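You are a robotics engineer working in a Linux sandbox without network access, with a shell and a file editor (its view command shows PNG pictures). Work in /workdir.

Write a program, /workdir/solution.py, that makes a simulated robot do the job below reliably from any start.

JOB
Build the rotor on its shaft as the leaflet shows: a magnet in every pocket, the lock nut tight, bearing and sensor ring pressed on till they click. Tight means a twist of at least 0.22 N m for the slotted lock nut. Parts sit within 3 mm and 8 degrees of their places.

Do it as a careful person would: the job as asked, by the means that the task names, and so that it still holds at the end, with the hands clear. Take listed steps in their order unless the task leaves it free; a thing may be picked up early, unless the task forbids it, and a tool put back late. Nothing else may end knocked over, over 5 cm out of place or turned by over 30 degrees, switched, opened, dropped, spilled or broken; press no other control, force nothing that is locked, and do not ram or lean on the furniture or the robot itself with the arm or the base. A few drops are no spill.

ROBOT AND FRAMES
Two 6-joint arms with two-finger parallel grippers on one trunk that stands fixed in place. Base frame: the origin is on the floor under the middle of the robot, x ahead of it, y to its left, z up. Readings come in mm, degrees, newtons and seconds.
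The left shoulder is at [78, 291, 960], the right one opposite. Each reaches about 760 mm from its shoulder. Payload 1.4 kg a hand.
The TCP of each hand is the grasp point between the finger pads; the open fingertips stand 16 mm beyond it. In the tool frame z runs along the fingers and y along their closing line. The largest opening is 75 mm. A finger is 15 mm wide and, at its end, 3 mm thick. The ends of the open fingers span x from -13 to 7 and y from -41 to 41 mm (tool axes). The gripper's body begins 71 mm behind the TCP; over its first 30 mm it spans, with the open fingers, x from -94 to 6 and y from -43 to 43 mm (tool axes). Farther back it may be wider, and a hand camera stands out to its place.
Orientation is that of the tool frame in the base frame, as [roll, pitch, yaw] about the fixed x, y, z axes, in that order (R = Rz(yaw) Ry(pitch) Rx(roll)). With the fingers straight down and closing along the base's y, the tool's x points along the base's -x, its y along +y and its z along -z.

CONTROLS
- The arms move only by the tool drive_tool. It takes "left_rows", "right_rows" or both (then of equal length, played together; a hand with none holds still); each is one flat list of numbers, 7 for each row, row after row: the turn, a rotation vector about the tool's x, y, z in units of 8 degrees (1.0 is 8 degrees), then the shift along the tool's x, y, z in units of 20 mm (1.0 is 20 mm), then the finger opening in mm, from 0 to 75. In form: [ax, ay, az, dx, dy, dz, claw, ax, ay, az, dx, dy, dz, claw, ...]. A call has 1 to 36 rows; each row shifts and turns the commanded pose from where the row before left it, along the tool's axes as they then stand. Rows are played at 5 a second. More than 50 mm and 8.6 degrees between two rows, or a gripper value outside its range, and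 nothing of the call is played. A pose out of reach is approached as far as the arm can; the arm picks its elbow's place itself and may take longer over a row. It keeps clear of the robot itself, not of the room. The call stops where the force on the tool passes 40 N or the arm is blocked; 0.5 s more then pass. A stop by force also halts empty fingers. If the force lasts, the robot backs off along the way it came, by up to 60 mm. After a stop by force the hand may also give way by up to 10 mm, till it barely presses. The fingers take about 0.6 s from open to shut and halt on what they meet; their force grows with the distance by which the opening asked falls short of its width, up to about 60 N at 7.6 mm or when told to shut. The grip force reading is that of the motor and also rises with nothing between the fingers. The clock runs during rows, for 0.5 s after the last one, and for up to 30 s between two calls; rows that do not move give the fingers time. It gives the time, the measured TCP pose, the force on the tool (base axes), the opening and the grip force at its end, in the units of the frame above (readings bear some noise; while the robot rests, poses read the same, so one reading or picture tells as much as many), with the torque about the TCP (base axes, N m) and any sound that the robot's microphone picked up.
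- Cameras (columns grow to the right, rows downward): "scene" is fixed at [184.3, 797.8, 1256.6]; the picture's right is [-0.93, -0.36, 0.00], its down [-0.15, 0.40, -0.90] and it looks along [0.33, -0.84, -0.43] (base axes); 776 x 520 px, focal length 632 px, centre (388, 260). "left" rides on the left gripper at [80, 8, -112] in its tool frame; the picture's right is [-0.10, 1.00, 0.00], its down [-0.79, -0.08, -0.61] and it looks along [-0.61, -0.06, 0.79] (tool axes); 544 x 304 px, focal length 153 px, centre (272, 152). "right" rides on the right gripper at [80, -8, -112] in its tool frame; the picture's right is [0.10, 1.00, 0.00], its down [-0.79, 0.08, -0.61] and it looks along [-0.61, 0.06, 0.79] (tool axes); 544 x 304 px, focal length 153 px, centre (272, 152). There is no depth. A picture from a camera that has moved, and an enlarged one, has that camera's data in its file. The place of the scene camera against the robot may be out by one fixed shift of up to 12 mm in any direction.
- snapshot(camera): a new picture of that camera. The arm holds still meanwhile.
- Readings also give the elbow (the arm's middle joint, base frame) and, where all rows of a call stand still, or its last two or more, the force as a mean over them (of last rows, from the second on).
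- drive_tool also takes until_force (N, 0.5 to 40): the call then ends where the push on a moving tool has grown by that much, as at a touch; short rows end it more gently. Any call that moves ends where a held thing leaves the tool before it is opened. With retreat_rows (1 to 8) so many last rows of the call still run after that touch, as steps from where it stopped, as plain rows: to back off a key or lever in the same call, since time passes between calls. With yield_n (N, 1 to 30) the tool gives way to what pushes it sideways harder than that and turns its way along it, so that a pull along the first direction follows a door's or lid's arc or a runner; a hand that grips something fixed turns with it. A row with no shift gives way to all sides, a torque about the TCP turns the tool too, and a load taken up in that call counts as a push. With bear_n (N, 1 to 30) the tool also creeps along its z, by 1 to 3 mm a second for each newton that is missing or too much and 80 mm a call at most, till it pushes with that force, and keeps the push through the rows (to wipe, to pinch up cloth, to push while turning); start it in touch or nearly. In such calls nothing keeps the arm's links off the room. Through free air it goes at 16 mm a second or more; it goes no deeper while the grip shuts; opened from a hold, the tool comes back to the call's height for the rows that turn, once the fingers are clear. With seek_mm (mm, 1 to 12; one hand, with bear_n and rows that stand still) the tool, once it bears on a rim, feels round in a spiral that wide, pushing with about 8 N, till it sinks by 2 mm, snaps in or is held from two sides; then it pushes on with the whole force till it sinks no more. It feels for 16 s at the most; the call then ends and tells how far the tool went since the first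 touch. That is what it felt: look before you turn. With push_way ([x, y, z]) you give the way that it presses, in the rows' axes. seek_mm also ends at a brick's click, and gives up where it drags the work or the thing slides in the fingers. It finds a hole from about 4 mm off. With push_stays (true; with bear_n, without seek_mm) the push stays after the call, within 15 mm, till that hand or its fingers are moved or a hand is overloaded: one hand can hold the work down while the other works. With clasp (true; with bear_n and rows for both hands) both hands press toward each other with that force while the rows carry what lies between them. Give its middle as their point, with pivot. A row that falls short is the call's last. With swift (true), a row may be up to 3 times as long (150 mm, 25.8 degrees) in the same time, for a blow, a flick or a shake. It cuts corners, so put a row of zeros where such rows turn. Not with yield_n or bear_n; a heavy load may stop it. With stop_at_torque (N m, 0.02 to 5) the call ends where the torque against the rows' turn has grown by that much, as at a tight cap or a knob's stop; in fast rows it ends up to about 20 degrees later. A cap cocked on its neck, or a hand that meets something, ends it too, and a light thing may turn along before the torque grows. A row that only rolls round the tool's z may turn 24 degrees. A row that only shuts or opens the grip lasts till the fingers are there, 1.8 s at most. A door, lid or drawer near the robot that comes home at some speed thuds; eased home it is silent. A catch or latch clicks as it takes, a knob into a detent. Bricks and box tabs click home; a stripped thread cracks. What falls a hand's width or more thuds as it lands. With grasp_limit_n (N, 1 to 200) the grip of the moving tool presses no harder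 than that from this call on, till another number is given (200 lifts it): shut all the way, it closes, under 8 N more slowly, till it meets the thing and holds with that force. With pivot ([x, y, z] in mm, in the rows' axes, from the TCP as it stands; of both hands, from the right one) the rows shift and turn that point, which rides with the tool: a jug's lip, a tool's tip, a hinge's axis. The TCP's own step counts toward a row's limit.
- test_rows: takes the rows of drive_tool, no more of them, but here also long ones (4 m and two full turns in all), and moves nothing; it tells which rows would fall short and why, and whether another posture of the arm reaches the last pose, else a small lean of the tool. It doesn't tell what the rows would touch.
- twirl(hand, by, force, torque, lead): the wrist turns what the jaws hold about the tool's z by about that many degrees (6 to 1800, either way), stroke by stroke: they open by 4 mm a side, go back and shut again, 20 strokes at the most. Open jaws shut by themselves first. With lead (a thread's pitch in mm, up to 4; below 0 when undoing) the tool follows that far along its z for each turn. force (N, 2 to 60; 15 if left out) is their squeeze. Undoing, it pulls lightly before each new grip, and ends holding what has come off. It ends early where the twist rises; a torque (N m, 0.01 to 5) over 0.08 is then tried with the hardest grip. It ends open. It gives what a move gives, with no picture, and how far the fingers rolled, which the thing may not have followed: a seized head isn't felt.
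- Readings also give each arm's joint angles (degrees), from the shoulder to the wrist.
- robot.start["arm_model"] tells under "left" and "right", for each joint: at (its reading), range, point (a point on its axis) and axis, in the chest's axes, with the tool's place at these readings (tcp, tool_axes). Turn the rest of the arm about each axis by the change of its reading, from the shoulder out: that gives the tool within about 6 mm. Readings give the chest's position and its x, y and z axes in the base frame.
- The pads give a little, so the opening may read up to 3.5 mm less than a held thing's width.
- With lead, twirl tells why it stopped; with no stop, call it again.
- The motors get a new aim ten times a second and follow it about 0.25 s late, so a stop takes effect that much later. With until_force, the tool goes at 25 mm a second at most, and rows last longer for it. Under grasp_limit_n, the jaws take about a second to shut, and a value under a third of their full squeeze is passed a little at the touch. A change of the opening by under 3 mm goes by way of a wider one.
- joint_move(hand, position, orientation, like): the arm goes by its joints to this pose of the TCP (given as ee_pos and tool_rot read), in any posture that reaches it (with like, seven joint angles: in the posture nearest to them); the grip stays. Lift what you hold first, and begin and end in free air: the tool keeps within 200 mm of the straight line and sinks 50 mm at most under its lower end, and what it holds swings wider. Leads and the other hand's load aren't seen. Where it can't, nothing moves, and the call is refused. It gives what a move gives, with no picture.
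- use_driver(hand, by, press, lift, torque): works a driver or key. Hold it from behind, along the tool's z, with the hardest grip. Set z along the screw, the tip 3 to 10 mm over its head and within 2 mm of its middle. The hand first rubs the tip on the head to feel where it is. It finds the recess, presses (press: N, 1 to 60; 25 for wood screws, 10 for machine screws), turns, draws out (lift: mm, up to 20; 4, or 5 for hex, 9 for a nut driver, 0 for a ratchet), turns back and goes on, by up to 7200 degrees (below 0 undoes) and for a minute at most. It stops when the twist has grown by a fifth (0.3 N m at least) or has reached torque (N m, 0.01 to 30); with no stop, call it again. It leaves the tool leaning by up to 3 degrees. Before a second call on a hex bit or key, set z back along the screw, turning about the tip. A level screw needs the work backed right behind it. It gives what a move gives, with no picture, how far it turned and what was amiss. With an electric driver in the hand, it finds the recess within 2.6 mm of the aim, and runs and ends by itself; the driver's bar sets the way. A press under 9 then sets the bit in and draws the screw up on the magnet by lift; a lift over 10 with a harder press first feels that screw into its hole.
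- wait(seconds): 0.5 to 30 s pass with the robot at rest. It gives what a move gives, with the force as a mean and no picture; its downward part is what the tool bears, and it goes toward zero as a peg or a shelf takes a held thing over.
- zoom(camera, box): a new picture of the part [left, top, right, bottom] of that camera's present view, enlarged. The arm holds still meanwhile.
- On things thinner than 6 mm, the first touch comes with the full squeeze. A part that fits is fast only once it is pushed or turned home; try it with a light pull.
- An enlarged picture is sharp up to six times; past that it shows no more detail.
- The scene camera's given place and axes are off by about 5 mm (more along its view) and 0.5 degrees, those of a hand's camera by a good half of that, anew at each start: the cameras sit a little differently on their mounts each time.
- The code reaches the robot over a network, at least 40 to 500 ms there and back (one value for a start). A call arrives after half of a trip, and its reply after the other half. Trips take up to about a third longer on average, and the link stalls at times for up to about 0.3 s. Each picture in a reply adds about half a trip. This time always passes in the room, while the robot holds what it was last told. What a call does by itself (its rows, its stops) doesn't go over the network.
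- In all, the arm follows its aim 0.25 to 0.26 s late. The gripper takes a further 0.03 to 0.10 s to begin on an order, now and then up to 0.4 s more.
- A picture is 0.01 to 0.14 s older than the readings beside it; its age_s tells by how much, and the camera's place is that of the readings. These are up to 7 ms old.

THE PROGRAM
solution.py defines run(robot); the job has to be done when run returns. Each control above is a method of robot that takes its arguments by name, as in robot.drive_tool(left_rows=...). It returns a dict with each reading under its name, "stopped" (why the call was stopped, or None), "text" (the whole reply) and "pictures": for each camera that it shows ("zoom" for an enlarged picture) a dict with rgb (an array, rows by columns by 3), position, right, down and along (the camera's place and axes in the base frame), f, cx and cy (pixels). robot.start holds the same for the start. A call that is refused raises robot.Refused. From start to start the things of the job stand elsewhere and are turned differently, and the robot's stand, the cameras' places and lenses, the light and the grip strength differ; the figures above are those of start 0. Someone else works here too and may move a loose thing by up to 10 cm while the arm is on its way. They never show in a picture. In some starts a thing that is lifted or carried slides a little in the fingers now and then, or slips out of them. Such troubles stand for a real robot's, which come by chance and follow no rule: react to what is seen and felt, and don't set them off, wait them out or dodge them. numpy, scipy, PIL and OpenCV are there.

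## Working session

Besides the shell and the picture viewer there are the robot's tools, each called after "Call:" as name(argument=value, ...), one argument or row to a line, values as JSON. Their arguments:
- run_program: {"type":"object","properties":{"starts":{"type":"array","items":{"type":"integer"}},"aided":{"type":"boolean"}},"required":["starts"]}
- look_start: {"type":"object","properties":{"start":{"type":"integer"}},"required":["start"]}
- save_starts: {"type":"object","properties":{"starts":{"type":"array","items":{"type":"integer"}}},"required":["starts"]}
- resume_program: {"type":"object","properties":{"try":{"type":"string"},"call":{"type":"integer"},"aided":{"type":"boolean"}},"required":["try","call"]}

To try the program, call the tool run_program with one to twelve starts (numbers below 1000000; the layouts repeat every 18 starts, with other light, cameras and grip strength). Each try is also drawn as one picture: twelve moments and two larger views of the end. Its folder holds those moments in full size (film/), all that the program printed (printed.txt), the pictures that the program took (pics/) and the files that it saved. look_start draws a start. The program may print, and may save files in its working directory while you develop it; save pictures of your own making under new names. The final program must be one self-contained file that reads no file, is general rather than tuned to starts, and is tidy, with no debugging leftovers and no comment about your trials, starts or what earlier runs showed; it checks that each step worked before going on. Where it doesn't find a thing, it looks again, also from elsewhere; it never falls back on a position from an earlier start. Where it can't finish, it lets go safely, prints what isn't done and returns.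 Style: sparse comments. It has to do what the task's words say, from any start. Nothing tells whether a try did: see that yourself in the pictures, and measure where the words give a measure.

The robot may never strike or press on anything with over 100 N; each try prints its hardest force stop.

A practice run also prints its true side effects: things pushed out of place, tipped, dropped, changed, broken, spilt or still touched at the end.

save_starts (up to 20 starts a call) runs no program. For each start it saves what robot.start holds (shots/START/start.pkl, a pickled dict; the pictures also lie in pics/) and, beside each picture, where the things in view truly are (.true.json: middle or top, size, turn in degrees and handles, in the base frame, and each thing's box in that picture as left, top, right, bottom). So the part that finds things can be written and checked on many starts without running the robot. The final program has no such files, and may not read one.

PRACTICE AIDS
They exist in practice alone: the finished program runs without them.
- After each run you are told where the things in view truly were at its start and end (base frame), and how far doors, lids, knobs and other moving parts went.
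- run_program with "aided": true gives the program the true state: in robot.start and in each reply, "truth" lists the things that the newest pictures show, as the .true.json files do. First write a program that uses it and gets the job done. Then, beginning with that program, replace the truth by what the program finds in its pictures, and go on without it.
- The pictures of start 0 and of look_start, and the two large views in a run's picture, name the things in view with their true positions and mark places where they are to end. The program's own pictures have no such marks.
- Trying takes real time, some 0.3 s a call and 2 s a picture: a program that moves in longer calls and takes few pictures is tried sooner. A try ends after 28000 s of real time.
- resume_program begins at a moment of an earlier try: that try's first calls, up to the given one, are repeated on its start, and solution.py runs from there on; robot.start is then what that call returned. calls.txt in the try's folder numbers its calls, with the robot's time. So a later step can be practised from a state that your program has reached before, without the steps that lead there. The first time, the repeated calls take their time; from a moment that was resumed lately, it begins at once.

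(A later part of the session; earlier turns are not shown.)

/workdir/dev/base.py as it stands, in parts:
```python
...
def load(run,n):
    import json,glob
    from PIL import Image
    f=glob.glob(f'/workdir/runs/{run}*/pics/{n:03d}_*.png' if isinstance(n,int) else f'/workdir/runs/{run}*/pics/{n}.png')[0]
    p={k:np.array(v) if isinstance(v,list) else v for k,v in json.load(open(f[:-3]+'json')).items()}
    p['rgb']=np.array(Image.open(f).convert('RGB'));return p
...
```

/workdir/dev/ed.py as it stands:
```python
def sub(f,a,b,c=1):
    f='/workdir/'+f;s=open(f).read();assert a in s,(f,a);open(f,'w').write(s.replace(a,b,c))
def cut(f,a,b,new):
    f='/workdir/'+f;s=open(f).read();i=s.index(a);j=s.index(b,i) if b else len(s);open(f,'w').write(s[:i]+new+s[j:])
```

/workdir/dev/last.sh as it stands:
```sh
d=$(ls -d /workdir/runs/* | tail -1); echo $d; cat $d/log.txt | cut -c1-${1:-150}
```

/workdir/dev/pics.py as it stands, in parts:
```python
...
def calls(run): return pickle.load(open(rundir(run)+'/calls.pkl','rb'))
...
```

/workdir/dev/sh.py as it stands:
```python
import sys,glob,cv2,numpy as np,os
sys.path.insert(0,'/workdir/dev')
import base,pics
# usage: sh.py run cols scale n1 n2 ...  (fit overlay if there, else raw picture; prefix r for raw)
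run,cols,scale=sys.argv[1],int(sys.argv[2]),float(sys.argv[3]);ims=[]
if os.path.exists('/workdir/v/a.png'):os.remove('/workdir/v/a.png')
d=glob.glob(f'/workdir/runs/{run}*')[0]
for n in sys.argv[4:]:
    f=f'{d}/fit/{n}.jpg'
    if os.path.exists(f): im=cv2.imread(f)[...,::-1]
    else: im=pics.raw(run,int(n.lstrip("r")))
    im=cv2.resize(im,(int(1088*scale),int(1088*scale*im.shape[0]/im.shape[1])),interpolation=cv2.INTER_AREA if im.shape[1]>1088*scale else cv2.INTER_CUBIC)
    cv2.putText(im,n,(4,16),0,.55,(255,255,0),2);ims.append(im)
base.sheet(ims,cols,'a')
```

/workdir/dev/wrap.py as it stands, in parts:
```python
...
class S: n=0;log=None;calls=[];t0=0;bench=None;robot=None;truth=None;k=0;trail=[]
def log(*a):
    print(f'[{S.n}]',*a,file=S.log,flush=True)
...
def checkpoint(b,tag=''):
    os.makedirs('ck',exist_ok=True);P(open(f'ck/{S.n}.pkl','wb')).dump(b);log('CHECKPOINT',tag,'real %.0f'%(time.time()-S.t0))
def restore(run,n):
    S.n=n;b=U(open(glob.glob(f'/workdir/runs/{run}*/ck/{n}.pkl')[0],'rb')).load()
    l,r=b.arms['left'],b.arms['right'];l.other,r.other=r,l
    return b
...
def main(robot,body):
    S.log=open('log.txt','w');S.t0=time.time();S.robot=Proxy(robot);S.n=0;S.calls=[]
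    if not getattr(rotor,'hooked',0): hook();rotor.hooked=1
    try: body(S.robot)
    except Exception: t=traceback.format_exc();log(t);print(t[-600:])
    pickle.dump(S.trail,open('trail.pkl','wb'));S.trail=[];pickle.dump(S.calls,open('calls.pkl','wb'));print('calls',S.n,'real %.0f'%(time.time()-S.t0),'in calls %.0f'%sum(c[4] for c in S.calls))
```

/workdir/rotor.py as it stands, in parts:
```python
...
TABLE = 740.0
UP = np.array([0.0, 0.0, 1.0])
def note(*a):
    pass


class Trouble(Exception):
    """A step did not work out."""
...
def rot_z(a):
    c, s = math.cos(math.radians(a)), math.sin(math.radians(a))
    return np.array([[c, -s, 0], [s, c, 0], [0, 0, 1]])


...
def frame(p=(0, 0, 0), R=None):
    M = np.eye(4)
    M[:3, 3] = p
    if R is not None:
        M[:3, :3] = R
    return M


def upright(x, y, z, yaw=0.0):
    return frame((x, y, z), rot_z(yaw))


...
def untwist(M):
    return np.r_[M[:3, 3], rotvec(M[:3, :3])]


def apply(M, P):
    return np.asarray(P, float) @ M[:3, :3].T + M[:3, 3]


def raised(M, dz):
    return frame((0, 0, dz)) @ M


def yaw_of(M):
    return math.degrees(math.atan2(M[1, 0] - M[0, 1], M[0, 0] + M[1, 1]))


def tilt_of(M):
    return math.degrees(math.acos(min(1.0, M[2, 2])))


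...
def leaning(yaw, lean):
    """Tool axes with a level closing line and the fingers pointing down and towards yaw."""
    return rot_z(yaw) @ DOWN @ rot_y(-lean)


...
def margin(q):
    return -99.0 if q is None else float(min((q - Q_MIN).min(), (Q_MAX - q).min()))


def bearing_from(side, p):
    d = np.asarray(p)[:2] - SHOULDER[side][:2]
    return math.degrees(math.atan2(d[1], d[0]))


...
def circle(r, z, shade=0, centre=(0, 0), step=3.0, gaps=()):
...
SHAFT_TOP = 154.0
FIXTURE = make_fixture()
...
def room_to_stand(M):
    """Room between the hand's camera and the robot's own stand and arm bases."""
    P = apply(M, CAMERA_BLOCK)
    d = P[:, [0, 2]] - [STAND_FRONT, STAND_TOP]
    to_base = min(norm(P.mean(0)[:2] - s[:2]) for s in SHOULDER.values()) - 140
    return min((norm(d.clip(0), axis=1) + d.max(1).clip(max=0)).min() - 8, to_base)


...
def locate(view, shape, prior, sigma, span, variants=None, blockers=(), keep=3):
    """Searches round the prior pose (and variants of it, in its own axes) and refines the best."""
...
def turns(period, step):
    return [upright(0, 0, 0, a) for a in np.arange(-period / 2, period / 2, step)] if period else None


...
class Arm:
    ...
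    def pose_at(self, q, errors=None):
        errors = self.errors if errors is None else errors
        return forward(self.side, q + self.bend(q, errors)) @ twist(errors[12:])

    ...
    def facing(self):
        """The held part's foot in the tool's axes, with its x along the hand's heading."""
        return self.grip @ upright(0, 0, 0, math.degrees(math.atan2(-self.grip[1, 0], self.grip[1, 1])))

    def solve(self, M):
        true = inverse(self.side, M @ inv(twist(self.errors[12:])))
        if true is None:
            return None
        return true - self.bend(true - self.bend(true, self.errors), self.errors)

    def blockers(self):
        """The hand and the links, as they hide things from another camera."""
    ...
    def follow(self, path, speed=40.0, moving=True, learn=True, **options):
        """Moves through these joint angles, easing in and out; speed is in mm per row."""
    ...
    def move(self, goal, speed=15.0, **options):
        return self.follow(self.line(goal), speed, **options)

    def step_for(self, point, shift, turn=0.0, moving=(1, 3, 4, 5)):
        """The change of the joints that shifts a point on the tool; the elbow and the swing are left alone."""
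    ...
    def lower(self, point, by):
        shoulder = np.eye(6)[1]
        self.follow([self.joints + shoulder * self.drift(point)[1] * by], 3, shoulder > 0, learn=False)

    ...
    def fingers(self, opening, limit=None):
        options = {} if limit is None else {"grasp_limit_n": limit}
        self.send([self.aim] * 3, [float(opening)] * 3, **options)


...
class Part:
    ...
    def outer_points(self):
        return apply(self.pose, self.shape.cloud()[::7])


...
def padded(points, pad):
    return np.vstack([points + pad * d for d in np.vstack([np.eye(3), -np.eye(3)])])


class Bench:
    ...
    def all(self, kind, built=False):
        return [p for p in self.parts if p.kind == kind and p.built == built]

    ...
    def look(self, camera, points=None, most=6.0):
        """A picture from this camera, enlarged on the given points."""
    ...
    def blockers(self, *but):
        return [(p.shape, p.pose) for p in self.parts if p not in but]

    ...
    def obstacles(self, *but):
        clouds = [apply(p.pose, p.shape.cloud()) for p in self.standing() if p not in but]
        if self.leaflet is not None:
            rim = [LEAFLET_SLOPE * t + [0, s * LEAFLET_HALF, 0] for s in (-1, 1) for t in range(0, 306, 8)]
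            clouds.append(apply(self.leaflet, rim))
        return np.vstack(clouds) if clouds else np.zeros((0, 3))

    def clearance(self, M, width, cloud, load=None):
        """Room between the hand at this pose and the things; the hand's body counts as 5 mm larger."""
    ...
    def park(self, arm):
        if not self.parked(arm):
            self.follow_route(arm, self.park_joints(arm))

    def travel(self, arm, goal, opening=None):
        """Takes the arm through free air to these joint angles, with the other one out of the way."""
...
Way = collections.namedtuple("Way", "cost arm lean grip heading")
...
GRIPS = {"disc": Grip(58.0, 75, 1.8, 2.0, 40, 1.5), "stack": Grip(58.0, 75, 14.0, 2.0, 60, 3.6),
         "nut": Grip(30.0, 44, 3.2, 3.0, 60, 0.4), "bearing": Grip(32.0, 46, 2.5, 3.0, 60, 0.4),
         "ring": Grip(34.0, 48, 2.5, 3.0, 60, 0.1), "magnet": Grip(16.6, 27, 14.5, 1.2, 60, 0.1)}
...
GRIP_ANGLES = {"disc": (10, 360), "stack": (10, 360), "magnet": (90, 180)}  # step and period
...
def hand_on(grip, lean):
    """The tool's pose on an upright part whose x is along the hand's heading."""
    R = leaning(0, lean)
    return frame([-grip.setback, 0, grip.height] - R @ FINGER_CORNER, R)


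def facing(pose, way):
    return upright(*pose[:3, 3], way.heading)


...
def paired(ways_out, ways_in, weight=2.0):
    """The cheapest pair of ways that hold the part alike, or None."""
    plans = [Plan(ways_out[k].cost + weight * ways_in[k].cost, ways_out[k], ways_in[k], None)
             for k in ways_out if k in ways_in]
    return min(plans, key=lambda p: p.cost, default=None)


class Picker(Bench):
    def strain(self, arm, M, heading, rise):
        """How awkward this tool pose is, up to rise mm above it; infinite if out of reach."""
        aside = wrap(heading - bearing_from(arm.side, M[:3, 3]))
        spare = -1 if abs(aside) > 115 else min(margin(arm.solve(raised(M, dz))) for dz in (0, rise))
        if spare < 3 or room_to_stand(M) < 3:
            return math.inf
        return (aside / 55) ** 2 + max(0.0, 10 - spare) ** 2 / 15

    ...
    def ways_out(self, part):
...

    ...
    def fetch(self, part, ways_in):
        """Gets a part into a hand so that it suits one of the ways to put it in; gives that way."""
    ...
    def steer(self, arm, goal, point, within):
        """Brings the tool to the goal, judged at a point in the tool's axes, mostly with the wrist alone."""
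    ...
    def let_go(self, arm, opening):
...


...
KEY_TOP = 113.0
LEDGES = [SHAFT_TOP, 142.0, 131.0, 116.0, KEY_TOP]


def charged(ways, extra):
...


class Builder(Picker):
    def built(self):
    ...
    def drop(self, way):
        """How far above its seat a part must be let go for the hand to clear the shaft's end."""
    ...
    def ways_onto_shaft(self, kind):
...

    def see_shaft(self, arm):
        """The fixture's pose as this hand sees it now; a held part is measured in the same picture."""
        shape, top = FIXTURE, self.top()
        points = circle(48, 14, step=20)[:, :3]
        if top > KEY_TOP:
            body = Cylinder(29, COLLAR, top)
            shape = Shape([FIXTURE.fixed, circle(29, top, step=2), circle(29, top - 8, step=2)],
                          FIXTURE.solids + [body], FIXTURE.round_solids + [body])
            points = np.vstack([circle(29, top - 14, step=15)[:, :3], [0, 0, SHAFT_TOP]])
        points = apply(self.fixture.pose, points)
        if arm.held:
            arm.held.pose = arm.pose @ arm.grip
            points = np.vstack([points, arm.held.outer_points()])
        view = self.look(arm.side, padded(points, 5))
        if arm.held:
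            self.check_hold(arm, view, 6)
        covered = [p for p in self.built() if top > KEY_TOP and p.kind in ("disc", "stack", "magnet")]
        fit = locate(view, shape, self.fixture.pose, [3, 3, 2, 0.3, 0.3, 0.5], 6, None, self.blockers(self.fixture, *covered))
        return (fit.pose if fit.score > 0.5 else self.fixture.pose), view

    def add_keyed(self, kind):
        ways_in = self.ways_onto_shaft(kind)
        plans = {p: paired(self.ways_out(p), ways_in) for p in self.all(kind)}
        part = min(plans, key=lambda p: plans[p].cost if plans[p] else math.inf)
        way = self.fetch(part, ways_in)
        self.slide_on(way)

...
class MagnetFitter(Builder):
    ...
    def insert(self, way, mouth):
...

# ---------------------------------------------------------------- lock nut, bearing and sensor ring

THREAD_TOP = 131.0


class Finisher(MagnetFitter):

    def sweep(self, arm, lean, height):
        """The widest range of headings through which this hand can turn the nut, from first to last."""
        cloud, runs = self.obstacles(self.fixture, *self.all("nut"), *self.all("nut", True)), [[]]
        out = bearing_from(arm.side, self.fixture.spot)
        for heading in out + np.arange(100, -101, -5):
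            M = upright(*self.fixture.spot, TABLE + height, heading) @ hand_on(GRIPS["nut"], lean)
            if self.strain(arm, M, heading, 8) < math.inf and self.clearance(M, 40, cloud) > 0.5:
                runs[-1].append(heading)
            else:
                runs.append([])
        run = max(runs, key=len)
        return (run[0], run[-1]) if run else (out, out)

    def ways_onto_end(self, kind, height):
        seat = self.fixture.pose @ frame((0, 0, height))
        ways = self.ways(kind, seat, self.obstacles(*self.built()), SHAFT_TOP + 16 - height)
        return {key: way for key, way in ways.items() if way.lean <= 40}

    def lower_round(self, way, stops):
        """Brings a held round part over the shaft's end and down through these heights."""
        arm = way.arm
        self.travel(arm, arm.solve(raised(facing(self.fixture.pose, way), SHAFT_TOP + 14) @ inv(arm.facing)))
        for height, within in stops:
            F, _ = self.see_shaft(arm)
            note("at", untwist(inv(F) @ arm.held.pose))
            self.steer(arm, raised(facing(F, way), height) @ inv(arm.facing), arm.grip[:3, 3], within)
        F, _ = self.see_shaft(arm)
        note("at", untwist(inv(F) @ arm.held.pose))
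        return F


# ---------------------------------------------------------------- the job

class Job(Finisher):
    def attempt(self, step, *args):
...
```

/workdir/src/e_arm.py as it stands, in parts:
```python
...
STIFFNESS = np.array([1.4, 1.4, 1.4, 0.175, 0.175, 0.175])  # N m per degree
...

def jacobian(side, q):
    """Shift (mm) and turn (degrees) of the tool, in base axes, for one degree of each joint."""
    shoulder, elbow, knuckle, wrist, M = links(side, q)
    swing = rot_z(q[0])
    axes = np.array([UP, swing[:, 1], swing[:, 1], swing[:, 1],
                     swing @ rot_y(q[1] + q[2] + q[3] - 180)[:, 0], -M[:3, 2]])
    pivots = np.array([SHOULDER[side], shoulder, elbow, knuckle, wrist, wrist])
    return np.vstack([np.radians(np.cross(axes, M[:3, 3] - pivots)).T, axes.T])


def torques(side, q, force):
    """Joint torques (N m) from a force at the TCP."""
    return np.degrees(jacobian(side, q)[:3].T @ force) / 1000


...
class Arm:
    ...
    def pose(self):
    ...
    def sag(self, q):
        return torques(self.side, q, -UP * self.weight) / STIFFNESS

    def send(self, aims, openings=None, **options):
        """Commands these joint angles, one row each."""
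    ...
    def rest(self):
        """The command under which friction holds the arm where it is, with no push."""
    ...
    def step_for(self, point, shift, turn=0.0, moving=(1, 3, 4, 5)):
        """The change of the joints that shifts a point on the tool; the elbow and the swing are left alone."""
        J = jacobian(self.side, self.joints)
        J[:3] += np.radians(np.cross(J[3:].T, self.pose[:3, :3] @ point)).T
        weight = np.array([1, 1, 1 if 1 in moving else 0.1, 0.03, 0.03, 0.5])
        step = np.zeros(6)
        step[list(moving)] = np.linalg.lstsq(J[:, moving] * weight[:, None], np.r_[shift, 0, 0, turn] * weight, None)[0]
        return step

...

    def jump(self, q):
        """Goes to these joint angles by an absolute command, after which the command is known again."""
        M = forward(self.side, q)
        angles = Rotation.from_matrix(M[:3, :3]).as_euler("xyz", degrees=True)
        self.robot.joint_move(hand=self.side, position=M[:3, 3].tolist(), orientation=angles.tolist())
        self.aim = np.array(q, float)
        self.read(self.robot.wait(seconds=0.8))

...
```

View /workdir/v/a.png

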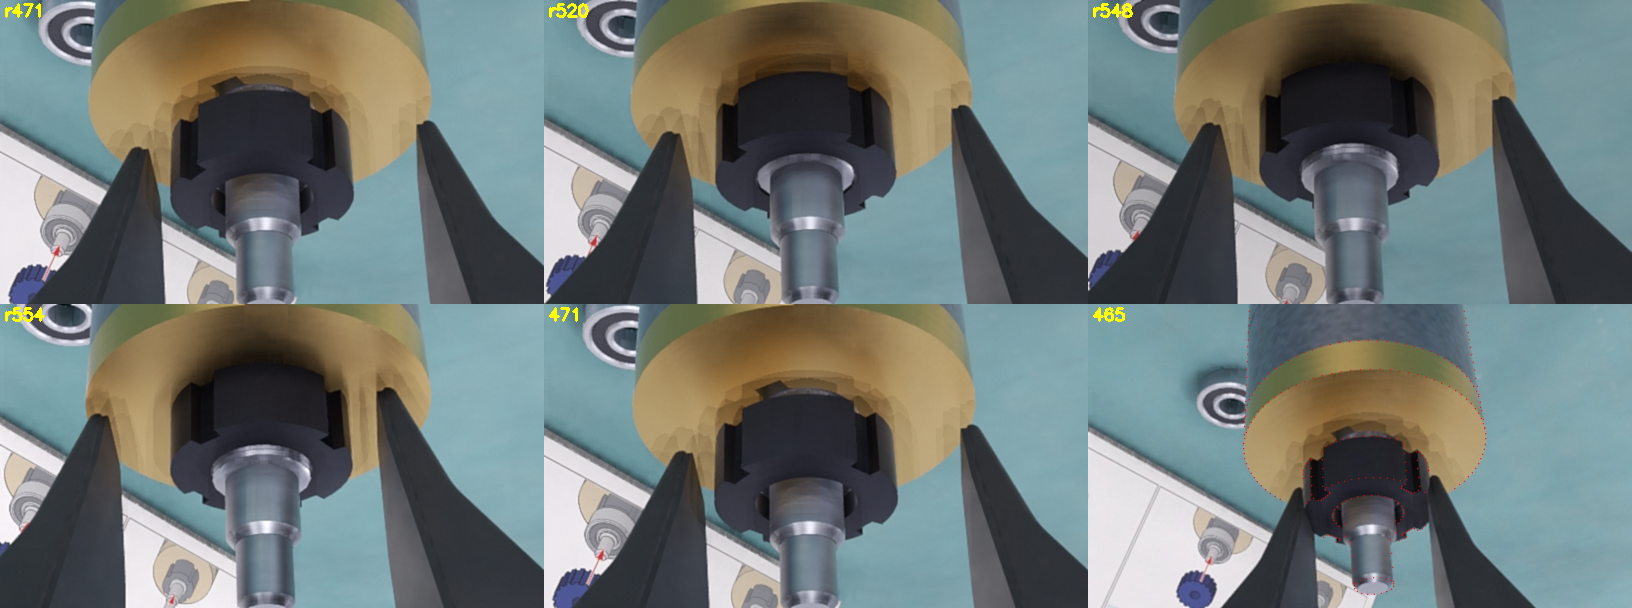

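```bash
cd /workdir; cat dev/ed.py; python3 - <<'EOF'
import sys;sys.path.insert(0,'dev')
from ed import *
sub('src/e_arm.py','''def jacobian(side, q):
    """Shift (mm) and turn (degrees) of the tool, in base axes, for one degree of each joint."""''','''def jacobian(side, q, point):
    """Shift (mm) and turn (degrees) of a point on the tool, in base axes, for one degree of each joint."""''')
sub('src/e_arm.py','np.cross(axes, M[:3, 3] - pivots)','np.cross(axes, apply(M, point) - pivots)')
sub('src/e_arm.py','''def torques(side, q, force):
    """Joint torques (N m) from a force at the TCP."""
    return np.degrees(jacobian(side, q)[:3].T @ force) / 1000''','''def yielding(side, q, force, point=(0, 0, 0)):
    """How far the joints give way to a force on the tool."""
    return np.degrees(jacobian(side, q, point)[:3].T @ force) / 1000 / STIFFNESS''')
sub('src/e_arm.py','return torques(self.side, q, -UP * self.weight) / STIFFNESS','return yielding(self.side, q, -UP * self.weight)')
sub('src/e_arm.py','''        J = jacobian(self.side, self.joints)
        J[:3] += np.radians(np.cross(J[3:].T, self.pose[:3, :3] @ point)).T
''','''        J = jacobian(self.side, self.joints, point)
''')
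sub('src/e_arm.py','''    def jump(self, q):''','''    def press(self, point, force):
        """Bears straight down on a point with this force, then eases off; tells whether something clicked."""
        push = yielding(self.side, self.q, -UP * force, point)
        self.send([self.rest() + push * k for k in np.linspace(0.1, 1.2, 12).clip(max=1)])
        heard = self.reply["text"]
        note("press", force, self.reply[self.side + "_contact_force"], self.reply.get("sound"), self.pose[:3, 3])
        self.send(np.linspace(self.aim, self.rest(), 6)[1:])
        return "click" in heard + self.reply["text"]

    def jump(self, q):''')
EOF
grep -n "torques(" src/*.py dev/*.py | head
```

```text
def sub(f,a,b,c=1):
    f='/workdir/'+f;s=open(f).read();assert a in s,(f,a);open(f,'w').write(s.replace(a,b,c))
def cut(f,a,b,new):
    f='/workdir/'+f;s=open(f).read();i=s.index(a);j=s.index(b,i) if b else len(s);open(f,'w').write(s[:i]+new+s[j:])
dev/t2.py:3:def torques(h,q):
dev/t2.py:13:        return twist(p[24:30]*use[4])@forward(h,q+p[:6]+p[6:12]*torques(h,q)*use[0]+p[18:24]*dirn*use[2]+p[30:36]*use[3]*q/57)@twist(p[12:18]*use[1])
dev/t2.py:25:for h,q,c,O,info,n in out: print(h[0],q.round(0),c-q,torques(h,q)[1:5])
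```

```bash
cd /workdir; python3 - <<'EOF'
import sys;sys.path.insert(0,'dev')
from ed import *
cut('src/h_build.py','    def add_keyed',None,'''    def measure(self, arm, part):
        """How high a part that was let go sits on the shaft, and the fixture's pose as seen with it."""
        F, view = self.see_shaft(arm, part)
        prior, sigma = F @ inv(self.fixture.pose) @ part.pose, [0.5, 0.5, 4, 0.4, 0.4, 5]
        fit = locate(view, part.shape, prior, sigma, 4, turns(90, 6) if part.kind == "nut" else None, self.blockers(part), 6)
        if fit.score < 0.45:
            return None, F
        part.pose = self.fixture.pose @ inv(F) @ fit.pose
        return (inv(F) @ fit.pose)[2, 3], F

    def thread_on(self, arm, until):
        """Works the held part down over the shaft's steps, to below this height; gives the fixture's pose for it."""
        kind, foot = arm.held.kind, arm.grip[:3, 3]
        turn = upright(0, 0, 0, 0 if kind in GRIP_ANGLES else yaw_of(inv(self.fixture.pose) @ arm.pose @ arm.grip))
        twists, pushes = itertools.cycle([-5, 5, -10, 10]), itertools.cycle([2.5, 4.5, 7.0])
        for k in range(24):
            F = self.see_shaft(arm)[0] @ turn
            at = inv(F) @ arm.held.pose
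            height, off = at[2, 3], at[:3, 3] * [1, 1, 0]
            note("at", untwist(at))
            if height < until:
                return F @ upright(0, 0, 0, yaw_of(at))
            resting = min(abs(height - z) for z in LEDGES) < 1.0
            if height > SHAFT_TOP + 1 and k < 4 and (norm(off) > SLACK[kind] or tilt_of(at) > 2):
                self.steer(arm, F @ frame((0, 0, SHAFT_TOP + 4)) @ inv(arm.grip), foot, SLACK[kind] / 2)
            elif resting and height < KEY_TOP + 1:
                arm.move(F @ upright(0, 0, KEY_TOP - 7, next(twists)) @ inv(arm.grip), 2)
            elif resting:
                push = F[:3, :3] @ (-off * (1 + next(pushes) / max(norm(off), 0.3)) - 6 * UP)
                arm.follow([arm.joints + arm.step_for(foot, push)], 1.5, learn=False)
            elif kind == "ring":
                arm.lower(foot, height - until + 3)
            else:
                below = max(until - 4, next(z for z in (137, 123, 106) if z < height - 3))
                arm.move(F @ frame((0, 0, below)) @ inv(arm.grip), 5, learn=False)
        raise Trouble(f"a {kind} does not go down the shaft")

    def add_keyed(self, kind):
        ways_in = self.ways_onto_shaft(kind)
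        plans = {p: paired(self.ways_out(p), ways_in) for p in self.all(kind)}
        part = min(plans, key=lambda p: plans[p].cost if plans[p] else math.inf)
        way = self.fetch(part, ways_in)
        arm, seat = way.arm, self.top()
        self.travel(arm, arm.solve(self.fixture.pose @ frame((0, 0, SHAFT_TOP + 16)) @ inv(arm.grip)))
        F = self.thread_on(arm, max(KEY_TOP - 4, seat + 1))
        arm.move(F @ frame((0, 0, seat + self.drop(way))) @ inv(arm.grip), 8, learn=False)
        self.let_go(arm, 75)
        part.pose, part.built = self.fixture.pose @ frame((0, 0, seat)), True
        arm.move(raised(arm.pose, 25))
        note("SEAT", seat, self.measure(arm, part)[0])
        part.pose = self.fixture.pose @ frame((0, 0, seat))


''')
cut('src/h_build.py','    def see_shaft','        if top > KEY_TOP:','''    def see_shaft(self, arm, part=None):
        """The fixture's pose as this hand sees it now; a held part is measured in the same picture."""
        shape, top = FIXTURE, self.top()
        points = circle(48, 14, step=20)[:, :3]
''')
sub('src/h_build.py','''        if top > KEY_TOP:
            body''','''        capped = top > KEY_TOP and not (part and part.kind == "disc")
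        if capped:
            body''')
sub('src/h_build.py','''            points = np.vstack([points, arm.held.outer_points()])
''','''        if arm.held or part:
            points = np.vstack([points, (arm.held or part).outer_points()])
''')
sub('src/h_build.py','if top > KEY_TOP and p.kind in','if capped and p.kind in')
sub('src/h_build.py','''116.0, KEY_TOP]
''','''116.0, KEY_TOP]
SLACK = {"disc": 3.0, "stack": 3.0, "nut": 2.5, "bearing": 1.3, "ring": 0.7}
''')
open('src/j_nut.py','w').write('''# ---------------------------------------------------------------- lock nut, bearing and sensor ring

THREAD_START = 124.5
TURNING_GRIP = GRIPS["nut"]._replace(height=4.5)
TIGHT = 0.55  # N m as read from the motors, well clear of their friction
SEATS = {"bearing": 131.0, "ring": 142.0}


class Finisher(MagnetFitter):

    def sweep(self, arm, lean):
        """The widest range of headings through which this hand can turn the nut clockwise."""
        cloud, runs = self.obstacles(*self.built()), [[]]
        out = bearing_from(arm.side, self.fixture.spot)
        for heading in out + np.arange(90, -91, -5):
            M = upright(*self.fixture.spot, TABLE + self.top(), heading) @ hand_on(TURNING_GRIP, lean)
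            if self.strain(arm, M, heading, 12) < math.inf and self.clearance(M, 44, cloud) > 3:
                runs[-1].append(heading)
            else:
                runs.append([])
        run = max(runs, key=len)
        return (run[0], run[-1]) if run else (out, out)

    def ways_onto_end(self, kind, height):
        seat = self.fixture.pose @ frame((0, 0, height))
        ways = self.ways(kind, seat, self.obstacles(*self.built()), SHAFT_TOP + 16 - height)
        return {key: way for key, way in ways.items() if way.lean <= 40}

    def bring_over_shaft(self, way):
        arm = way.arm
        self.travel(arm, arm.solve(raised(facing(self.fixture.pose, way), SHAFT_TOP + 12) @ inv(arm.facing)))

    def swing(self, way, F, height, first, last, opening=None):
        """Takes the fingers round the shaft's axis from one heading to another."""
        arm = way.arm
        path = [arm.solve(upright(*F[:2, 3], F[2, 3] + height, heading) @ hand_on(TURNING_GRIP, way.lean))
                for heading in np.linspace(first, last, int(abs(first - last) / 5) + 2)]
        if min(map(margin, path)) < -2:
            raise Trouble("the nut is out of reach")
        arm.follow(path, learn=False)

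    def turning_way(self):
        ways = [Way(0, arm, lean, TURNING_GRIP, 0) for arm in self.arms.values() for lean in range(15, 41, 5)]
        return max(ways, key=lambda way: -np.diff(self.sweep(way.arm, way.lean))[0] - 1.5 * abs(way.lean - 25))

    def start_nut(self):
        """Sets the nut on its thread and gives it a first turn."""
        nut = self.all("nut")[0]
        ways = self.ways_onto_end("nut", THREAD_START)
        sweeps = {key: self.sweep(way.arm, way.lean) for key, way in ways.items()}
        ways = {key: way._replace(cost=way.cost + ((way.lean - 25) / 15) ** 2) for key, way in ways.items()
                if sweeps[key][0] - sweeps[key][1] >= 40}
        way = self.fetch(nut, ways)
        first, last = self.sweep(way.arm, way.lean)
        first = min(first, (first + last) / 2 + 30)
        self.bring_over_shaft(way._replace(heading=first))
        F = self.thread_on(way.arm, THREAD_START + 1.5)
        self.swing(way, F, THREAD_START - 4.5, first, last)
        self.let_go(way.arm, TURNING_GRIP.opening)
        nut.pose, nut.built = self.fixture.pose @ frame((0, 0, THREAD_START)), True
        way.arm.move(raised(way.arm.pose, 40))

    def tighten_nut(self):
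        """Runs the nut down with a light grip, and then turns it in short steps till the twist is high."""
        nut, way = self.all("nut", True)[0], self.turning_way()
        arm, (first, last) = way.arm, self.sweep(way.arm, way.lean)
        note("TURN", arm.side, way.lean, first, last)
        start = upright(*nut.pose[:3, 3], first) @ hand_on(TURNING_GRIP, way.lean)
        self.travel(arm, arm.solve(raised(start, 40)), TURNING_GRIP.opening)
        height, F = self.measure(arm, nut)
        arm.move(F @ inv(self.fixture.pose) @ start)
        for _ in range(int(3000 / (first - last)) + 3):
            height, F = self.measure(arm, nut)
            note("NUT", height)
            if height is None:
                raise Trouble("the nut is not seen on its thread")
            near = height - self.top() < (first - last) / 360 + 0.5
            arm.fingers(0, 60 if near else 14)
            steps = np.linspace(first, last, math.ceil((first - last) / 20) + 1 if near else 2)
            for a, b in itertools.pairwise(steps):
                self.swing(way, F, height - 0.5, a, b)
                torque = arm.reply[arm.side + "_ft_torque"][2]
                note("torque", torque, arm.width)
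                if torque > TIGHT or arm.width < 24:
                    break
            tight = torque > TIGHT and arm.width > 24
            if tight:
                arm.send(np.linspace(arm.aim, arm.rest(), 4)[1:])
            arm.fingers(TURNING_GRIP.opening)
            if tight:
                height, _ = self.measure(arm, nut)
                note("NUT", height)
                arm.move(raised(arm.pose, 45))
                if height is not None and height < self.top() + 1.2:
                    return
                raise Trouble("the nut binds before it is down")
            self.swing(way, F, height, b, first)
        raise Trouble("the nut does not come tight")

    def press_on(self, kind):
        part, seat = self.all(kind)[0], SEATS[kind]
        ways = charged(self.ways_onto_end(kind, seat), lambda way: ((way.lean - 15) / 12) ** 2)
        way = self.fetch(part, ways)
        arm = way.arm
        self.bring_over_shaft(way)
        self.thread_on(arm, seat + 9.5)
        for force in (10, 15, 20, 25, 30, 35):
            clicked = arm.press(arm.grip[:3, 3], force)
            note("PRESSED", force, clicked, untwist(inv(self.see_shaft(arm)[0]) @ part.pose))
            if clicked:
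                break
        self.let_go(arm, way.grip.opening)
        part.built = True
        note("SEAT", self.measure(arm, part)[0])
        arm.move(raised(arm.pose, 35))


''')
EOF
cat > solution.py <<'EOF'
import sys;sys.path.insert(0,'/workdir/dev')
from wrap import *
from rotor import *
import rotor as R
def body(robot):
    b=restore('031',420);b.__class__=Job;nut=b.all('nut')[0]
    for x,y in ((586,232),(546,58),(308,-10)):
        p=Part('ring',upright(x,y,TABLE));p.kind='junk';b.parts.append(p)
    for a in b.arms.values(): a.lag[1][1]=a.lag[-1][1]=1.25
    b.attempt(b.press_on,'bearing')
    b.attempt(b.press_on,'ring')
def run(robot): main(robot,body)
EOF
sed -i 's/for _ in range(5):\n            try/for _ in range(2):/' src/k_run.py; sh dev/build.sh; python3 -c "import rotor"
```

```text
(no output)
```

Call:
resume_program(
  try="031_start0",
  call=420,
)

```text
start 0: the program ran to its end; ended at 786 s after 87 calls; force stops 0; side effects: none; picture: runs/038_start0/film.png
truly, at the start (base frame, mm): balance disc middle [587.0, 90.0, 744.0], turned -92.0 degrees; lamination stack middle [512.0, 292.0, 753.0], turned 83.0 degrees; magnet blank middle [313.0, 284.0, 756.0], turned -18.0 degrees; magnet blank middle [299.0, 238.0, 756.0], turned -18.0 degrees; magnet blank middle [284.0, 192.0, 756.0], turned -18.0 degrees; magnet blank middle [359.0, 269.0, 756.0], turned -18.0 degrees; magnet blank middle [344.0, 224.0, 756.0], turned -18.0 degrees; magnet blank middle [330.0, 178.0, 756.0], turned -18.0 degrees; lamination stack middle [427.0, -228.0, 753.0], turned -92.0 degrees; magnet blank middle [412.0, -28.0, 756.0], turned 7.0 degrees; magnet blank middle [418.0, -75.0, 756.0], turned 7.0 degrees; magnet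 blank middle [424.0, -123.0, 756.0], turned 7.0 degrees; magnet blank middle [460.0, -22.0, 756.0], turned 7.0 degrees; magnet blank middle [465.0, -69.0, 756.0], turned 7.0 degrees; magnet blank middle [471.0, -117.0, 756.0], turned 7.0 degrees; balance disc middle [301.0, -160.0, 744.0], turned 87.0 degrees
truly, at the end (base frame, mm): balance disc middle [480.0, 100.0, 795.0], turned -87.0 degrees; lamination stack middle [480.0, 100.0, 838.0], turned -91.0 degrees; magnet blank middle [586.0, 232.0, 742.0], turned 115.0 degrees; magnet blank middle [284.0, 192.0, 756.0], turned -17.0 degrees; magnet blank middle [358.0, 270.0, 756.0], turned -17.0 degrees; magnet blank middle [344.0, 224.0, 756.0], turned -17.0 degrees; lamination stack middle [480.0, 100.0, 812.0], turned -91.0 degrees; magnet blank middle [546.0, 58.0, 742.0], turned -155.0 degrees; magnet blank middle [416.0, -72.0, 756.0], turned 8.0 degrees; magnet blank middle [464.0, -66.0, 756.0], turned 8.0 degrees; balance disc middle [480.0, 100.0, 855.0], turned -91.0 degrees; slotted lock nut middle [733.0, -74.0, 745.0], turned 62.0 degrees; rotor bearing middle [480.0, 100.0, 877.0], turned -140.0 degrees; sensor ring middle [480.0, 100.0, 889.0], turned 143.0 degrees; rotor shaft middle [480.0, 100.0, 824.0], turned -90.0 degrees; magnet holder middle [440.0, -69.0, 746.0], turned -83.0 degrees
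calls 507 real 322 in calls 316
```

```bash
cd /workdir; sh dev/last.sh 150 | grep -v "  mv\|  fit" | tail -70
```

```text
/workdir/runs/038_start0
[420] PLAN bearing 0.017420604385235773 left 15 32.0 349.99981784148343 -29.428028509451337 False
[430] width 30.6
[434] at [ -2.92  -1.04 159.68   0.12   0.7   -0.16]
[437] at [ -0.58   0.09 156.53   0.45   0.63   0.06]
[439] at [  0.28  -0.42 140.74   0.1   -0.43   0.04]
[441] at [  0.3   -0.16 136.06  -0.41   0.33   0.07]
[442] press 10 [0.9, -1.2, 5.8] None [479.08 100.43 891.3 ]
[444] PRESSED 10 False [ -0.18  -0.28 131.87   0.16   0.19  69.85]
[445] press 15 [1.2, -0.7, 12.4] None [479.17 100.39 890.46]
[447] PRESSED 15 False [ -0.43  -0.6  132.17   0.28   0.56  69.85]
[448] press 20 [-0.8, -0.7, 16.6] None [478.63 100.63 889.19]
[450] PRESSED 20 False [ -0.27  -0.39 132.     0.35   0.35  69.84]
[451] press 25 [-1.7, 1.4, 20.7] None [477.74 101.01 888.43]
[453] PRESSED 25 False [  0.04   0.06 131.57   0.2   -0.11  69.84]
[454] press 30 [1.2, -1.0, 25.7] None [475.86 101.6  885.89]
[456] PRESSED 30 False [ -0.12  -0.23 131.83   0.11   0.04  69.81]
[457] press 35 [1.0, -0.3, 29.7] None [474.5  102.12 880.76]
[459] PRESSED 35 False [ -0.03  -0.08 131.69   0.02   0.11  69.8 ]
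[461] SEAT 131.22412121863556
[462] PLAN ring 6.056460646726794 right 35 34.0 340.00093784663665 40.57197149054866 False
[471] width 32.5
[475] at [ -1.54   2.15 160.28   0.74   1.11   0.  ]
[480] at [  0.51   0.7  155.34   1.13  -0.4   -0.09]
[482] at [  0.36  -0.42 158.67   0.52  -0.24  -0.14]
[484] at [ -0.94  -0.05 153.9    0.66  -0.28  -0.15]
[486] at [  0.99  -0.32 144.33   0.7    0.19  -0.11]
[487] press 10 [0.0, 0.5, 5.7] None [470.5   97.42 900.68]
[489] PRESSED 10 False [ -0.52   0.96 143.18  -0.42   0.66 150.24]
[490] press 15 [1.6, 2.3, 14.1] None [469.53  96.41 898.8 ]
[492] PRESSED 15 False [ -0.68   1.1  143.06  -0.17   0.99 150.29]
[493] TEXT drive_tool stopped in row 12 (right hand): the arm was blocked; the commanded pose is now the measured one | right joints allow a turn abou
[493] press 20 [0.8, 0.0, 3.5] None [471.37  98.14 902.34]
[495] PRESSED 20 False [ -0.7    1.1  143.08  -1.1    0.07 150.29]
[496] TEXT drive_tool stopped in row 12 (right hand): the arm was blocked; the commanded pose is now the measured one | right joints allow a turn abou
[496] press 25 [0.3, -0.5, 3.2] None [470.99  97.7  901.95]
[498] PRESSED 25 False [ -0.59   0.94 143.16  -0.12   0.62 150.29]
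[499] TEXT drive_tool stopped in row 12 (right hand): the arm was blocked; the commanded pose is now the measured one | right joints allow a turn abou
[499] press 30 [-1.4, -2.0, 2.0] None [470.29  97.03 901.55]
[501] PRESSED 30 False [ -0.61   0.94 143.14  -0.05   0.5  150.29]
[502] TEXT drive_tool stopped in row 11 (right hand): the arm was blocked; the commanded pose is now the measured one | right joints allow a turn abou
[502] press 35 [-0.4, 0.0, 1.5] None [469.98  96.71 901.26]
[504] PRESSED 35 False [ -0.72   1.11 143.08  -0.02   0.33 150.34]
[506] SEAT 143.16722993513565
```

```bash
cd /workdir; python3 - <<'EOF'
import pickle,glob
c=pickle.load(open(glob.glob('/workdir/runs/038*/calls.pkl')[0],'rb'))
keys=set()
for n,name,k,e,dt in c:
    new=set(e)-keys
    if new and n>422: print(n,new)
    keys|=set(e)
    if 'click' in e['text'] or 'heard' in e['text'] or 'thud' in e['text']: print(n,e['text'][:200])
for n,name,k,e,dt in c:
    if n in (442,457,490,493): print(n,e['text'][:700].replace('\n',' / '))
EOF
grep -il "click\|sound" runs/0[0-3]*/log.txt | head; sh dev/last.sh 150 | sed -n '/^\[43[3-9]\]/,/^\[44[8]\]/p' | head -40; python3 dev/sh.py 038 3 0.5 r441 r444 r459 r461 r489 r506
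```

```text
434 {'3.92 times; it has an f, cx and cy of its own'}
437 {'3.84 times; it has an f, cx and cy of its own'}
439 {'4.22 times; it has an f, cx and cy of its own'}
441 {'4.46 times; it has an f, cx and cy of its own'}
442 {'heard'}
442 time_s: 682.8
left_ee_pos: [485.6, 97.6, 892.1]
left_tool_rot: [178.9, 16.9, 141.4]
left_contact_force: [0.9, -1.2, 5.8]
left_mean force: [0.44, -0.69, 5.1]
left_ft_torque: [-0.01, -0.06, -0.01]
left_
444 {'4.43 times; it has an f, cx and cy of its own'}
447 {'4.42 times; it has an f, cx and cy of its own'}
459 {'4.41 times; it has an f, cx and cy of its own'}
464 {"right joints allow a turn about the tool's z of"}
475 {'3.44 times; it has an f, cx and cy of its own'}
480 {'3.45 times; it has an f, cx and cy of its own'}
482 {'3.35 times; it has an f, cx and cy of its own'}
484 {'3.67 times; it has an f, cx and cy of its own'}
486 {'3.94 times; it has an f, cx and cy of its own'}
487 time_s: 755.0
left_ee_pos: [249.1, 436.1, 1045.5]
left_tool_rot: [179.9, 17.3, -144.3]
left_contact_force: [0.5, 0.7, 1.1]
left_mean force: [0.79, 0.62, 0.99]
left_ft_torque: [0.02, -0.04, 0.02]
left_
489 {'3.99 times; it has an f, cx and cy of its own'}
492 {'3.97 times; it has an f, cx and cy of its own'}
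493 {'stopped in row 12 (right hand)', 'stops so far'}
498 {'4.03 times; it has an f, cx and cy of its own'}
501 {'4.04 times; it has an f, cx and cy of its own'}
502 {'stopped in row 11 (right hand)'}
504 {'4.06 times; it has an f, cx and cy of its own'}
506 {'4.13 times; it has an f, cx and cy of its own'}
442 time_s: 682.8 / left_ee_pos: [485.6, 97.6, 892.1] / left_tool_rot: [178.9, 16.9, 141.4] / left_contact_force: [0.9, -1.2, 5.8] / left_mean force: [0.44, -0.69, 5.1] / left_ft_torque: [-0.01, -0.06, -0.01] / left_gripper_width: 30.6 / left_gripper_force: 59.7 / left_joint angles: [25.7, 40.7, 0.0, 68.8, 53.8, 87.4, -12.4] / left_elbow: [232.8, 216.0, 1162.5] / right_ee_pos: [247.3, -431.9, 1046.9] / right_tool_rot: [179.7, 17.4, 145.4] / right_contact_force: [0.3, 0.3, 0.1] / right_mean force: [0.56, 0.34, 0.09] / right_ft_torque: [-0.02, 0.03, -0.03] / right_gripper_width: 10.5 / right_gripper_force: 0.0 / right_joint angles: [-35.4, -13.6, 0.0, 100.6, 75.7, 89.4, -0.8] / right_elbow: [25.6, -276.3, 1217.7] / left joints allow a
457 time_s: 707.4 / left_ee_pos: [479.6, 97.7, 881.3] / left_tool_rot: [179.5, 15.1, 141.3] / left_contact_force: [1.0, -0.3, 29.7] / left_mean force: [1.86, -0.49, 29.52] / left_ft_torque: [0.02, -0.03, -0.01] / left_gripper_width: 30.6 / left_gripper_force: 59.6 / left_joint angles: [25.9, 41.7, 0.0, 69.3, 54.1, 87.2, -12.3] / left_elbow: [235.2, 213.2, 1158.1] / right_ee_pos: [247.3, -431.8, 1046.9] / right_tool_rot: [179.7, 17.3, 145.4] / right_contact_force: [-0.2, 0.6, 0.9] / right_mean force: [-0.05, -0.15, -0.15] / right_ft_torque: [-0.02, -0.01, -0.01] / right_gripper_width: 10.5 / right_gripper_force: 0.1 / right_joint angles: [-35.4, -13.6, 0.0, 100.6, 75.7, 89.4, -0.8] / right_elbow: [25.6, -276.3, 1217.7] / left joints 
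490 time_s: 759.9 / left_ee_pos: [248.9, 436.1, 1045.4] / left_tool_rot: [179.9, 17.3, -144.2] / left_contact_force: [1.8, 0.6, 1.2] / left_mean force: [1.29, 0.36, 0.56] / left_ft_torque: [0.03, -0.05, -0.01] / left_gripper_width: 45.7 / left_gripper_force: 0.1 / left_joint angles: [-35.7, -12.9, 0.0, 100.4, 75.2, 90.1, 0.1] / left_elbow: [27.4, 278.5, 1217.2] / right_ee_pos: [474.8, 93.7, 901.3] / right_tool_rot: [178.3, 34.0, -140.6] / right_contact_force: [1.6, 2.3, 14.1] / right_mean force: [1.08, 2.05, 13.92] / right_ft_torque: [0.02, -0.09, 0.0] / right_gripper_width: 32.5 / right_gripper_force: 60.2 / right_joint angles: [43.4, 49.8, 0.0, 55.2, 41.0, 90.6, 3.3] / right_elbow: [218.8, -148.5, 1131.0] / right joints allow a tu
493 time_s: 765.4 / left_ee_pos: [249.0, 435.8, 1045.2] / left_tool_rot: [179.9, 17.3, -144.3] / left_contact_force: [0.4, 0.1, -0.2] / left_mean force: [1.05, 0.59, 0.4] / left_ft_torque: [0.0, 0.01, 0.02] / left_gripper_width: 45.7 / left_gripper_force: 0.0 / left_joint angles: [-35.7, -12.9, 0.0, 100.5, 75.2, 90.1, 0.0] / left_elbow: [27.4, 278.5, 1217.2] / right_ee_pos: [476.5, 96.3, 905.1] / right_tool_rot: [178.2, 35.0, -140.8] / right_contact_force: [0.8, 0.0, 3.5] / right_mean force: [1.09, 1.22, 18.45] / right_ft_torque: [-0.14, 0.08, -0.01] / right_gripper_width: 32.5 / right_gripper_force: 59.8 / right_joint angles: [43.5, 49.5, 0.0, 55.2, 40.3, 90.6, 3.5] / right_elbow: [224.2, -148.4, 1131.2] / right joints allow a turn
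[433]   mv l dq [-11.  -27.3  20.1   7.2  -1.9  -8.1] err [-0.02  0.63  0.45 -0.18 -0.3  -0.04] mm [-1.78 -0.24 -6.99]
[434]   fit bearing 0.62 158 [ 0.01  0.06 -0.02  0.2   0.11 -0.  ]
[434]   fit Shape 0.75 198 [ 0.09  0.05 -0.67 -0.35  0.02  0.16]
[434] at [ -2.92  -1.04 159.68   0.12   0.7   -0.16]
[435]   mv l dq [ 0.   0.3  0.  -0.7  0.4  0. ] err [ 0.    0.28 -0.14 -0.05  0.31 -0.04] mm [ 0.92  0.57 -1.51]
[436]   mv l dq [ 0.  -0.2  0.   0.2 -0.3  0.1] err [-0.   -0.01 -0.01  0.05  0.14 -0.05] mm [0.02 0.46 0.09]
[437]   fit bearing 0.60 159 [-0.08 -0.01  0.08 -0.14  0.16  0.  ]
[437]   fit Shape 0.74 200 [-0.15  0.94  1.   -0.2   0.01  0.09]
[437] at [ -0.58   0.09 156.53   0.45   0.63   0.06]
[438]   mv l dq [ 0.2 -0.4  5.2 -5.5 -0.4 -0.1] err [-0.15  0.01 -0.9   1.    0.21  0.05] mm [-0.39 -0.55  3.8 ]
[439]   fit bearing 0.60 146 [ 0.4  -0.09 -0.37 -0.01 -0.35  0.  ]
[439]   fit Shape 0.72 195 [-0.32  0.4   0.69 -0.34  0.16  0.  ]
[439] at [  0.28  -0.42 140.74   0.1   -0.43   0.04]
[440]   mv l dq [ 0.1  0.5 -0.  -0.1 -0.2 -0.1] err [ 0.08  0.06  0.43 -0.51 -0.25  0.06] mm [ 0.05 -0.15 -2.29]
[441]   fit bearing 0.59 131 [ 0.04  0.01 -0.07 -0.1   0.16 -0.  ]
[441]   fit Shape 0.73 190 [-0.3   0.64 -0.73 -0.17  0.15 -0.  ]
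[441] at [  0.3   -0.16 136.06  -0.41   0.33   0.07]
[442] press 10 [0.9, -1.2, 5.8] None [479.08 100.43 891.3 ]
[444]   fit bearing 0.58 121 [-0.39  0.13  0.31  0.41 -0.12  0.  ]
[444]   fit Shape 0.73 190 [ 0.03 -0.14  0.11 -0.52  0.06  0.  ]
[444] PRESSED 10 False [ -0.18  -0.28 131.87   0.16   0.19  69.85]
[445] press 15 [1.2, -0.7, 12.4] None [479.17 100.39 890.46]
[447]   fit bearing 0.58 123 [-0.37  0.12  0.31  0.29  0.12 -0.  ]
[447]   fit Shape 0.74 188 [ 0.08  0.02 -0.09 -0.44  0.03  0.  ]
[447] PRESSED 15 False [ -0.43  -0.6  132.17   0.28   0.56  69.85]
[448] press 20 [-0.8, -0.7, 16.6] None [478.63 100.63 889.19]
```

View /workdir/v/a.png

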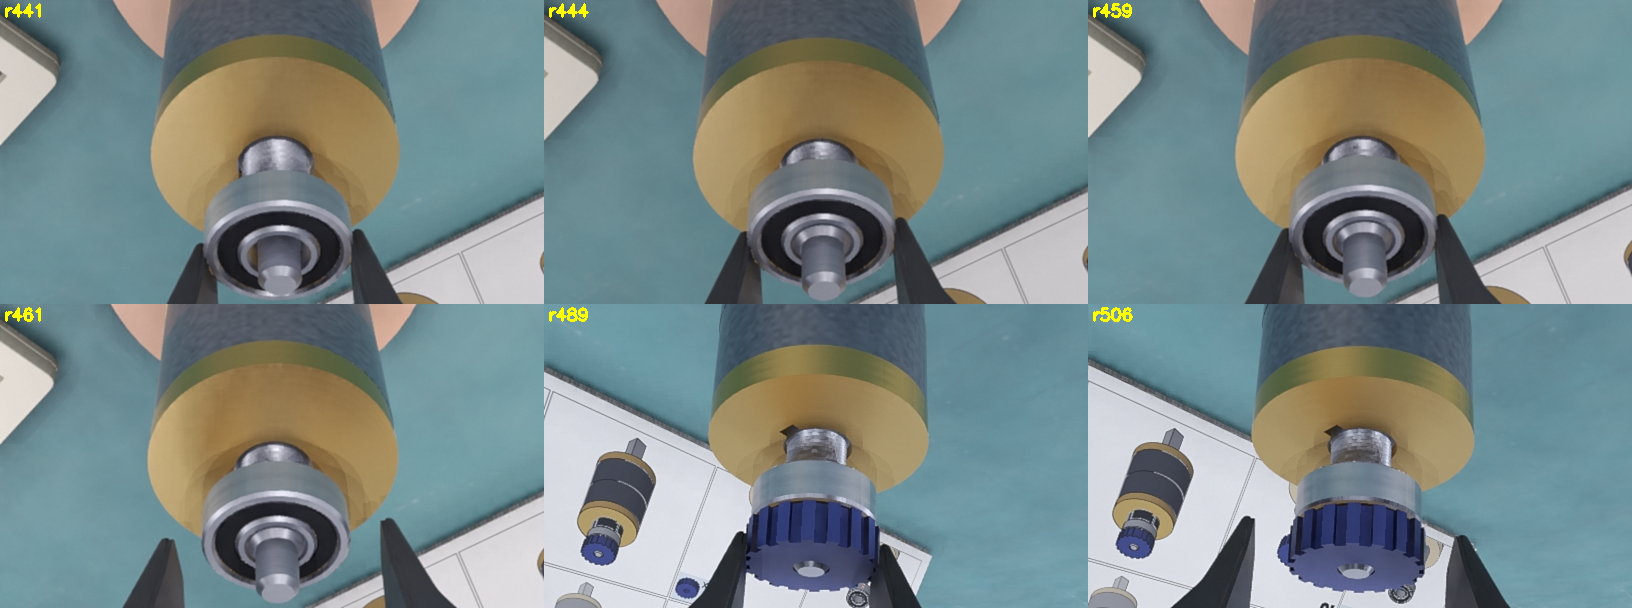

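```bash
cd /workdir; python3 - <<'EOF'
import pickle,glob
for r in sorted(glob.glob('/workdir/runs/0*/calls.pkl')):
    c=pickle.load(open(r,'rb'))
    for n,name,k,e,dt in c:
        if 'heard' in e: print(r[14:24],n,name,repr(e['heard']))
        if r[14:17]=='038' and n==493: print([l for l in e['text'].split('\n') if 'stop' in l])
EOF
```

```text
038_start0 442 drive_tool 'snap'
038_start0 487 drive_tool 'snap'
['stops so far: 1', 'stopped in row 12 (right hand): the arm was blocked; the commanded pose is now the measured one']
```

```bash
cd /workdir
cat > solution.py <<'EOF'
import sys;sys.path.insert(0,'/workdir/dev')
from wrap import *
from rotor import *
import rotor as R
def body(robot):
    b=restore('031',420);b.__class__=Job
    for x,y in ((586,232),(546,58),(308,-10)):
        p=Part('ring',upright(x,y,TABLE));p.kind='junk';b.parts.append(p)
    for a in b.arms.values(): a.lag[1][1]=a.lag[-1][1]=1.25
    data=[];rng=np.random.default_rng(1)
    def shot(cam,spot,r,tag):
        v=b.look(cam,padded(np.array([[*spot,TABLE+12]]),r));data.append((S.n,tag,cam,v,S.truth,[(p.kind,p.pose.copy()) for p in b.parts]))
        pickle.dump(data,open('data.pkl','wb'))
    def survey(arm,spot,tag):
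        out=bearing_from(arm.side,spot)
        for turn in (0,60):
          for back in range(30,200,15):
            p=spot-rot_z(out+turn)[:2,0]*back;q=arm.solve(frame((*p,TABLE+95),leaning(out+turn,5)))
            if margin(q)>2 and room_to_stand(arm.pose_at(q))>5: b.travel(arm,q,75);shot(arm.side,spot,55,tag);break
    for k,m in enumerate(sorted(b.all('magnet'),key=lambda m:-m.spot[1])):
        try:
            ways=b.ways_out(m);way=b.fetch(m,ways);arm=way.arm
        except Exception as e: log('SKIP',e);continue
        spot=m.spot.copy()
        if k%2: arm.move(frame([*rng.normal(0,4,2),rng.uniform(0,25)])@arm.pose)
        b.let_go(arm,27);b.parts.remove(m);arm.move(raised(arm.pose,25));shot(arm.side,spot,55,k)
        survey(arm,spot,k)
        log('DROP',k,spot,[(t['centre'],t['yaw'],t['tilt']) for t in S.truth if 'magnet bl' in t['name'] and norm(np.array(t['centre'][:2])-spot)<90])
        if k in (2,5): b.park(arm);shot('scene',spot,90,k)
    for spot in ((546,58),(308,-10)): survey(b.arms['right'],np.array(spot,float),'old')
    b.park(b.arms['right']);shot('scene',np.array([430,100]),200,'all');checkpoint(b)
def run(robot): main(robot,body)
EOF
```

```text
(no output)
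```

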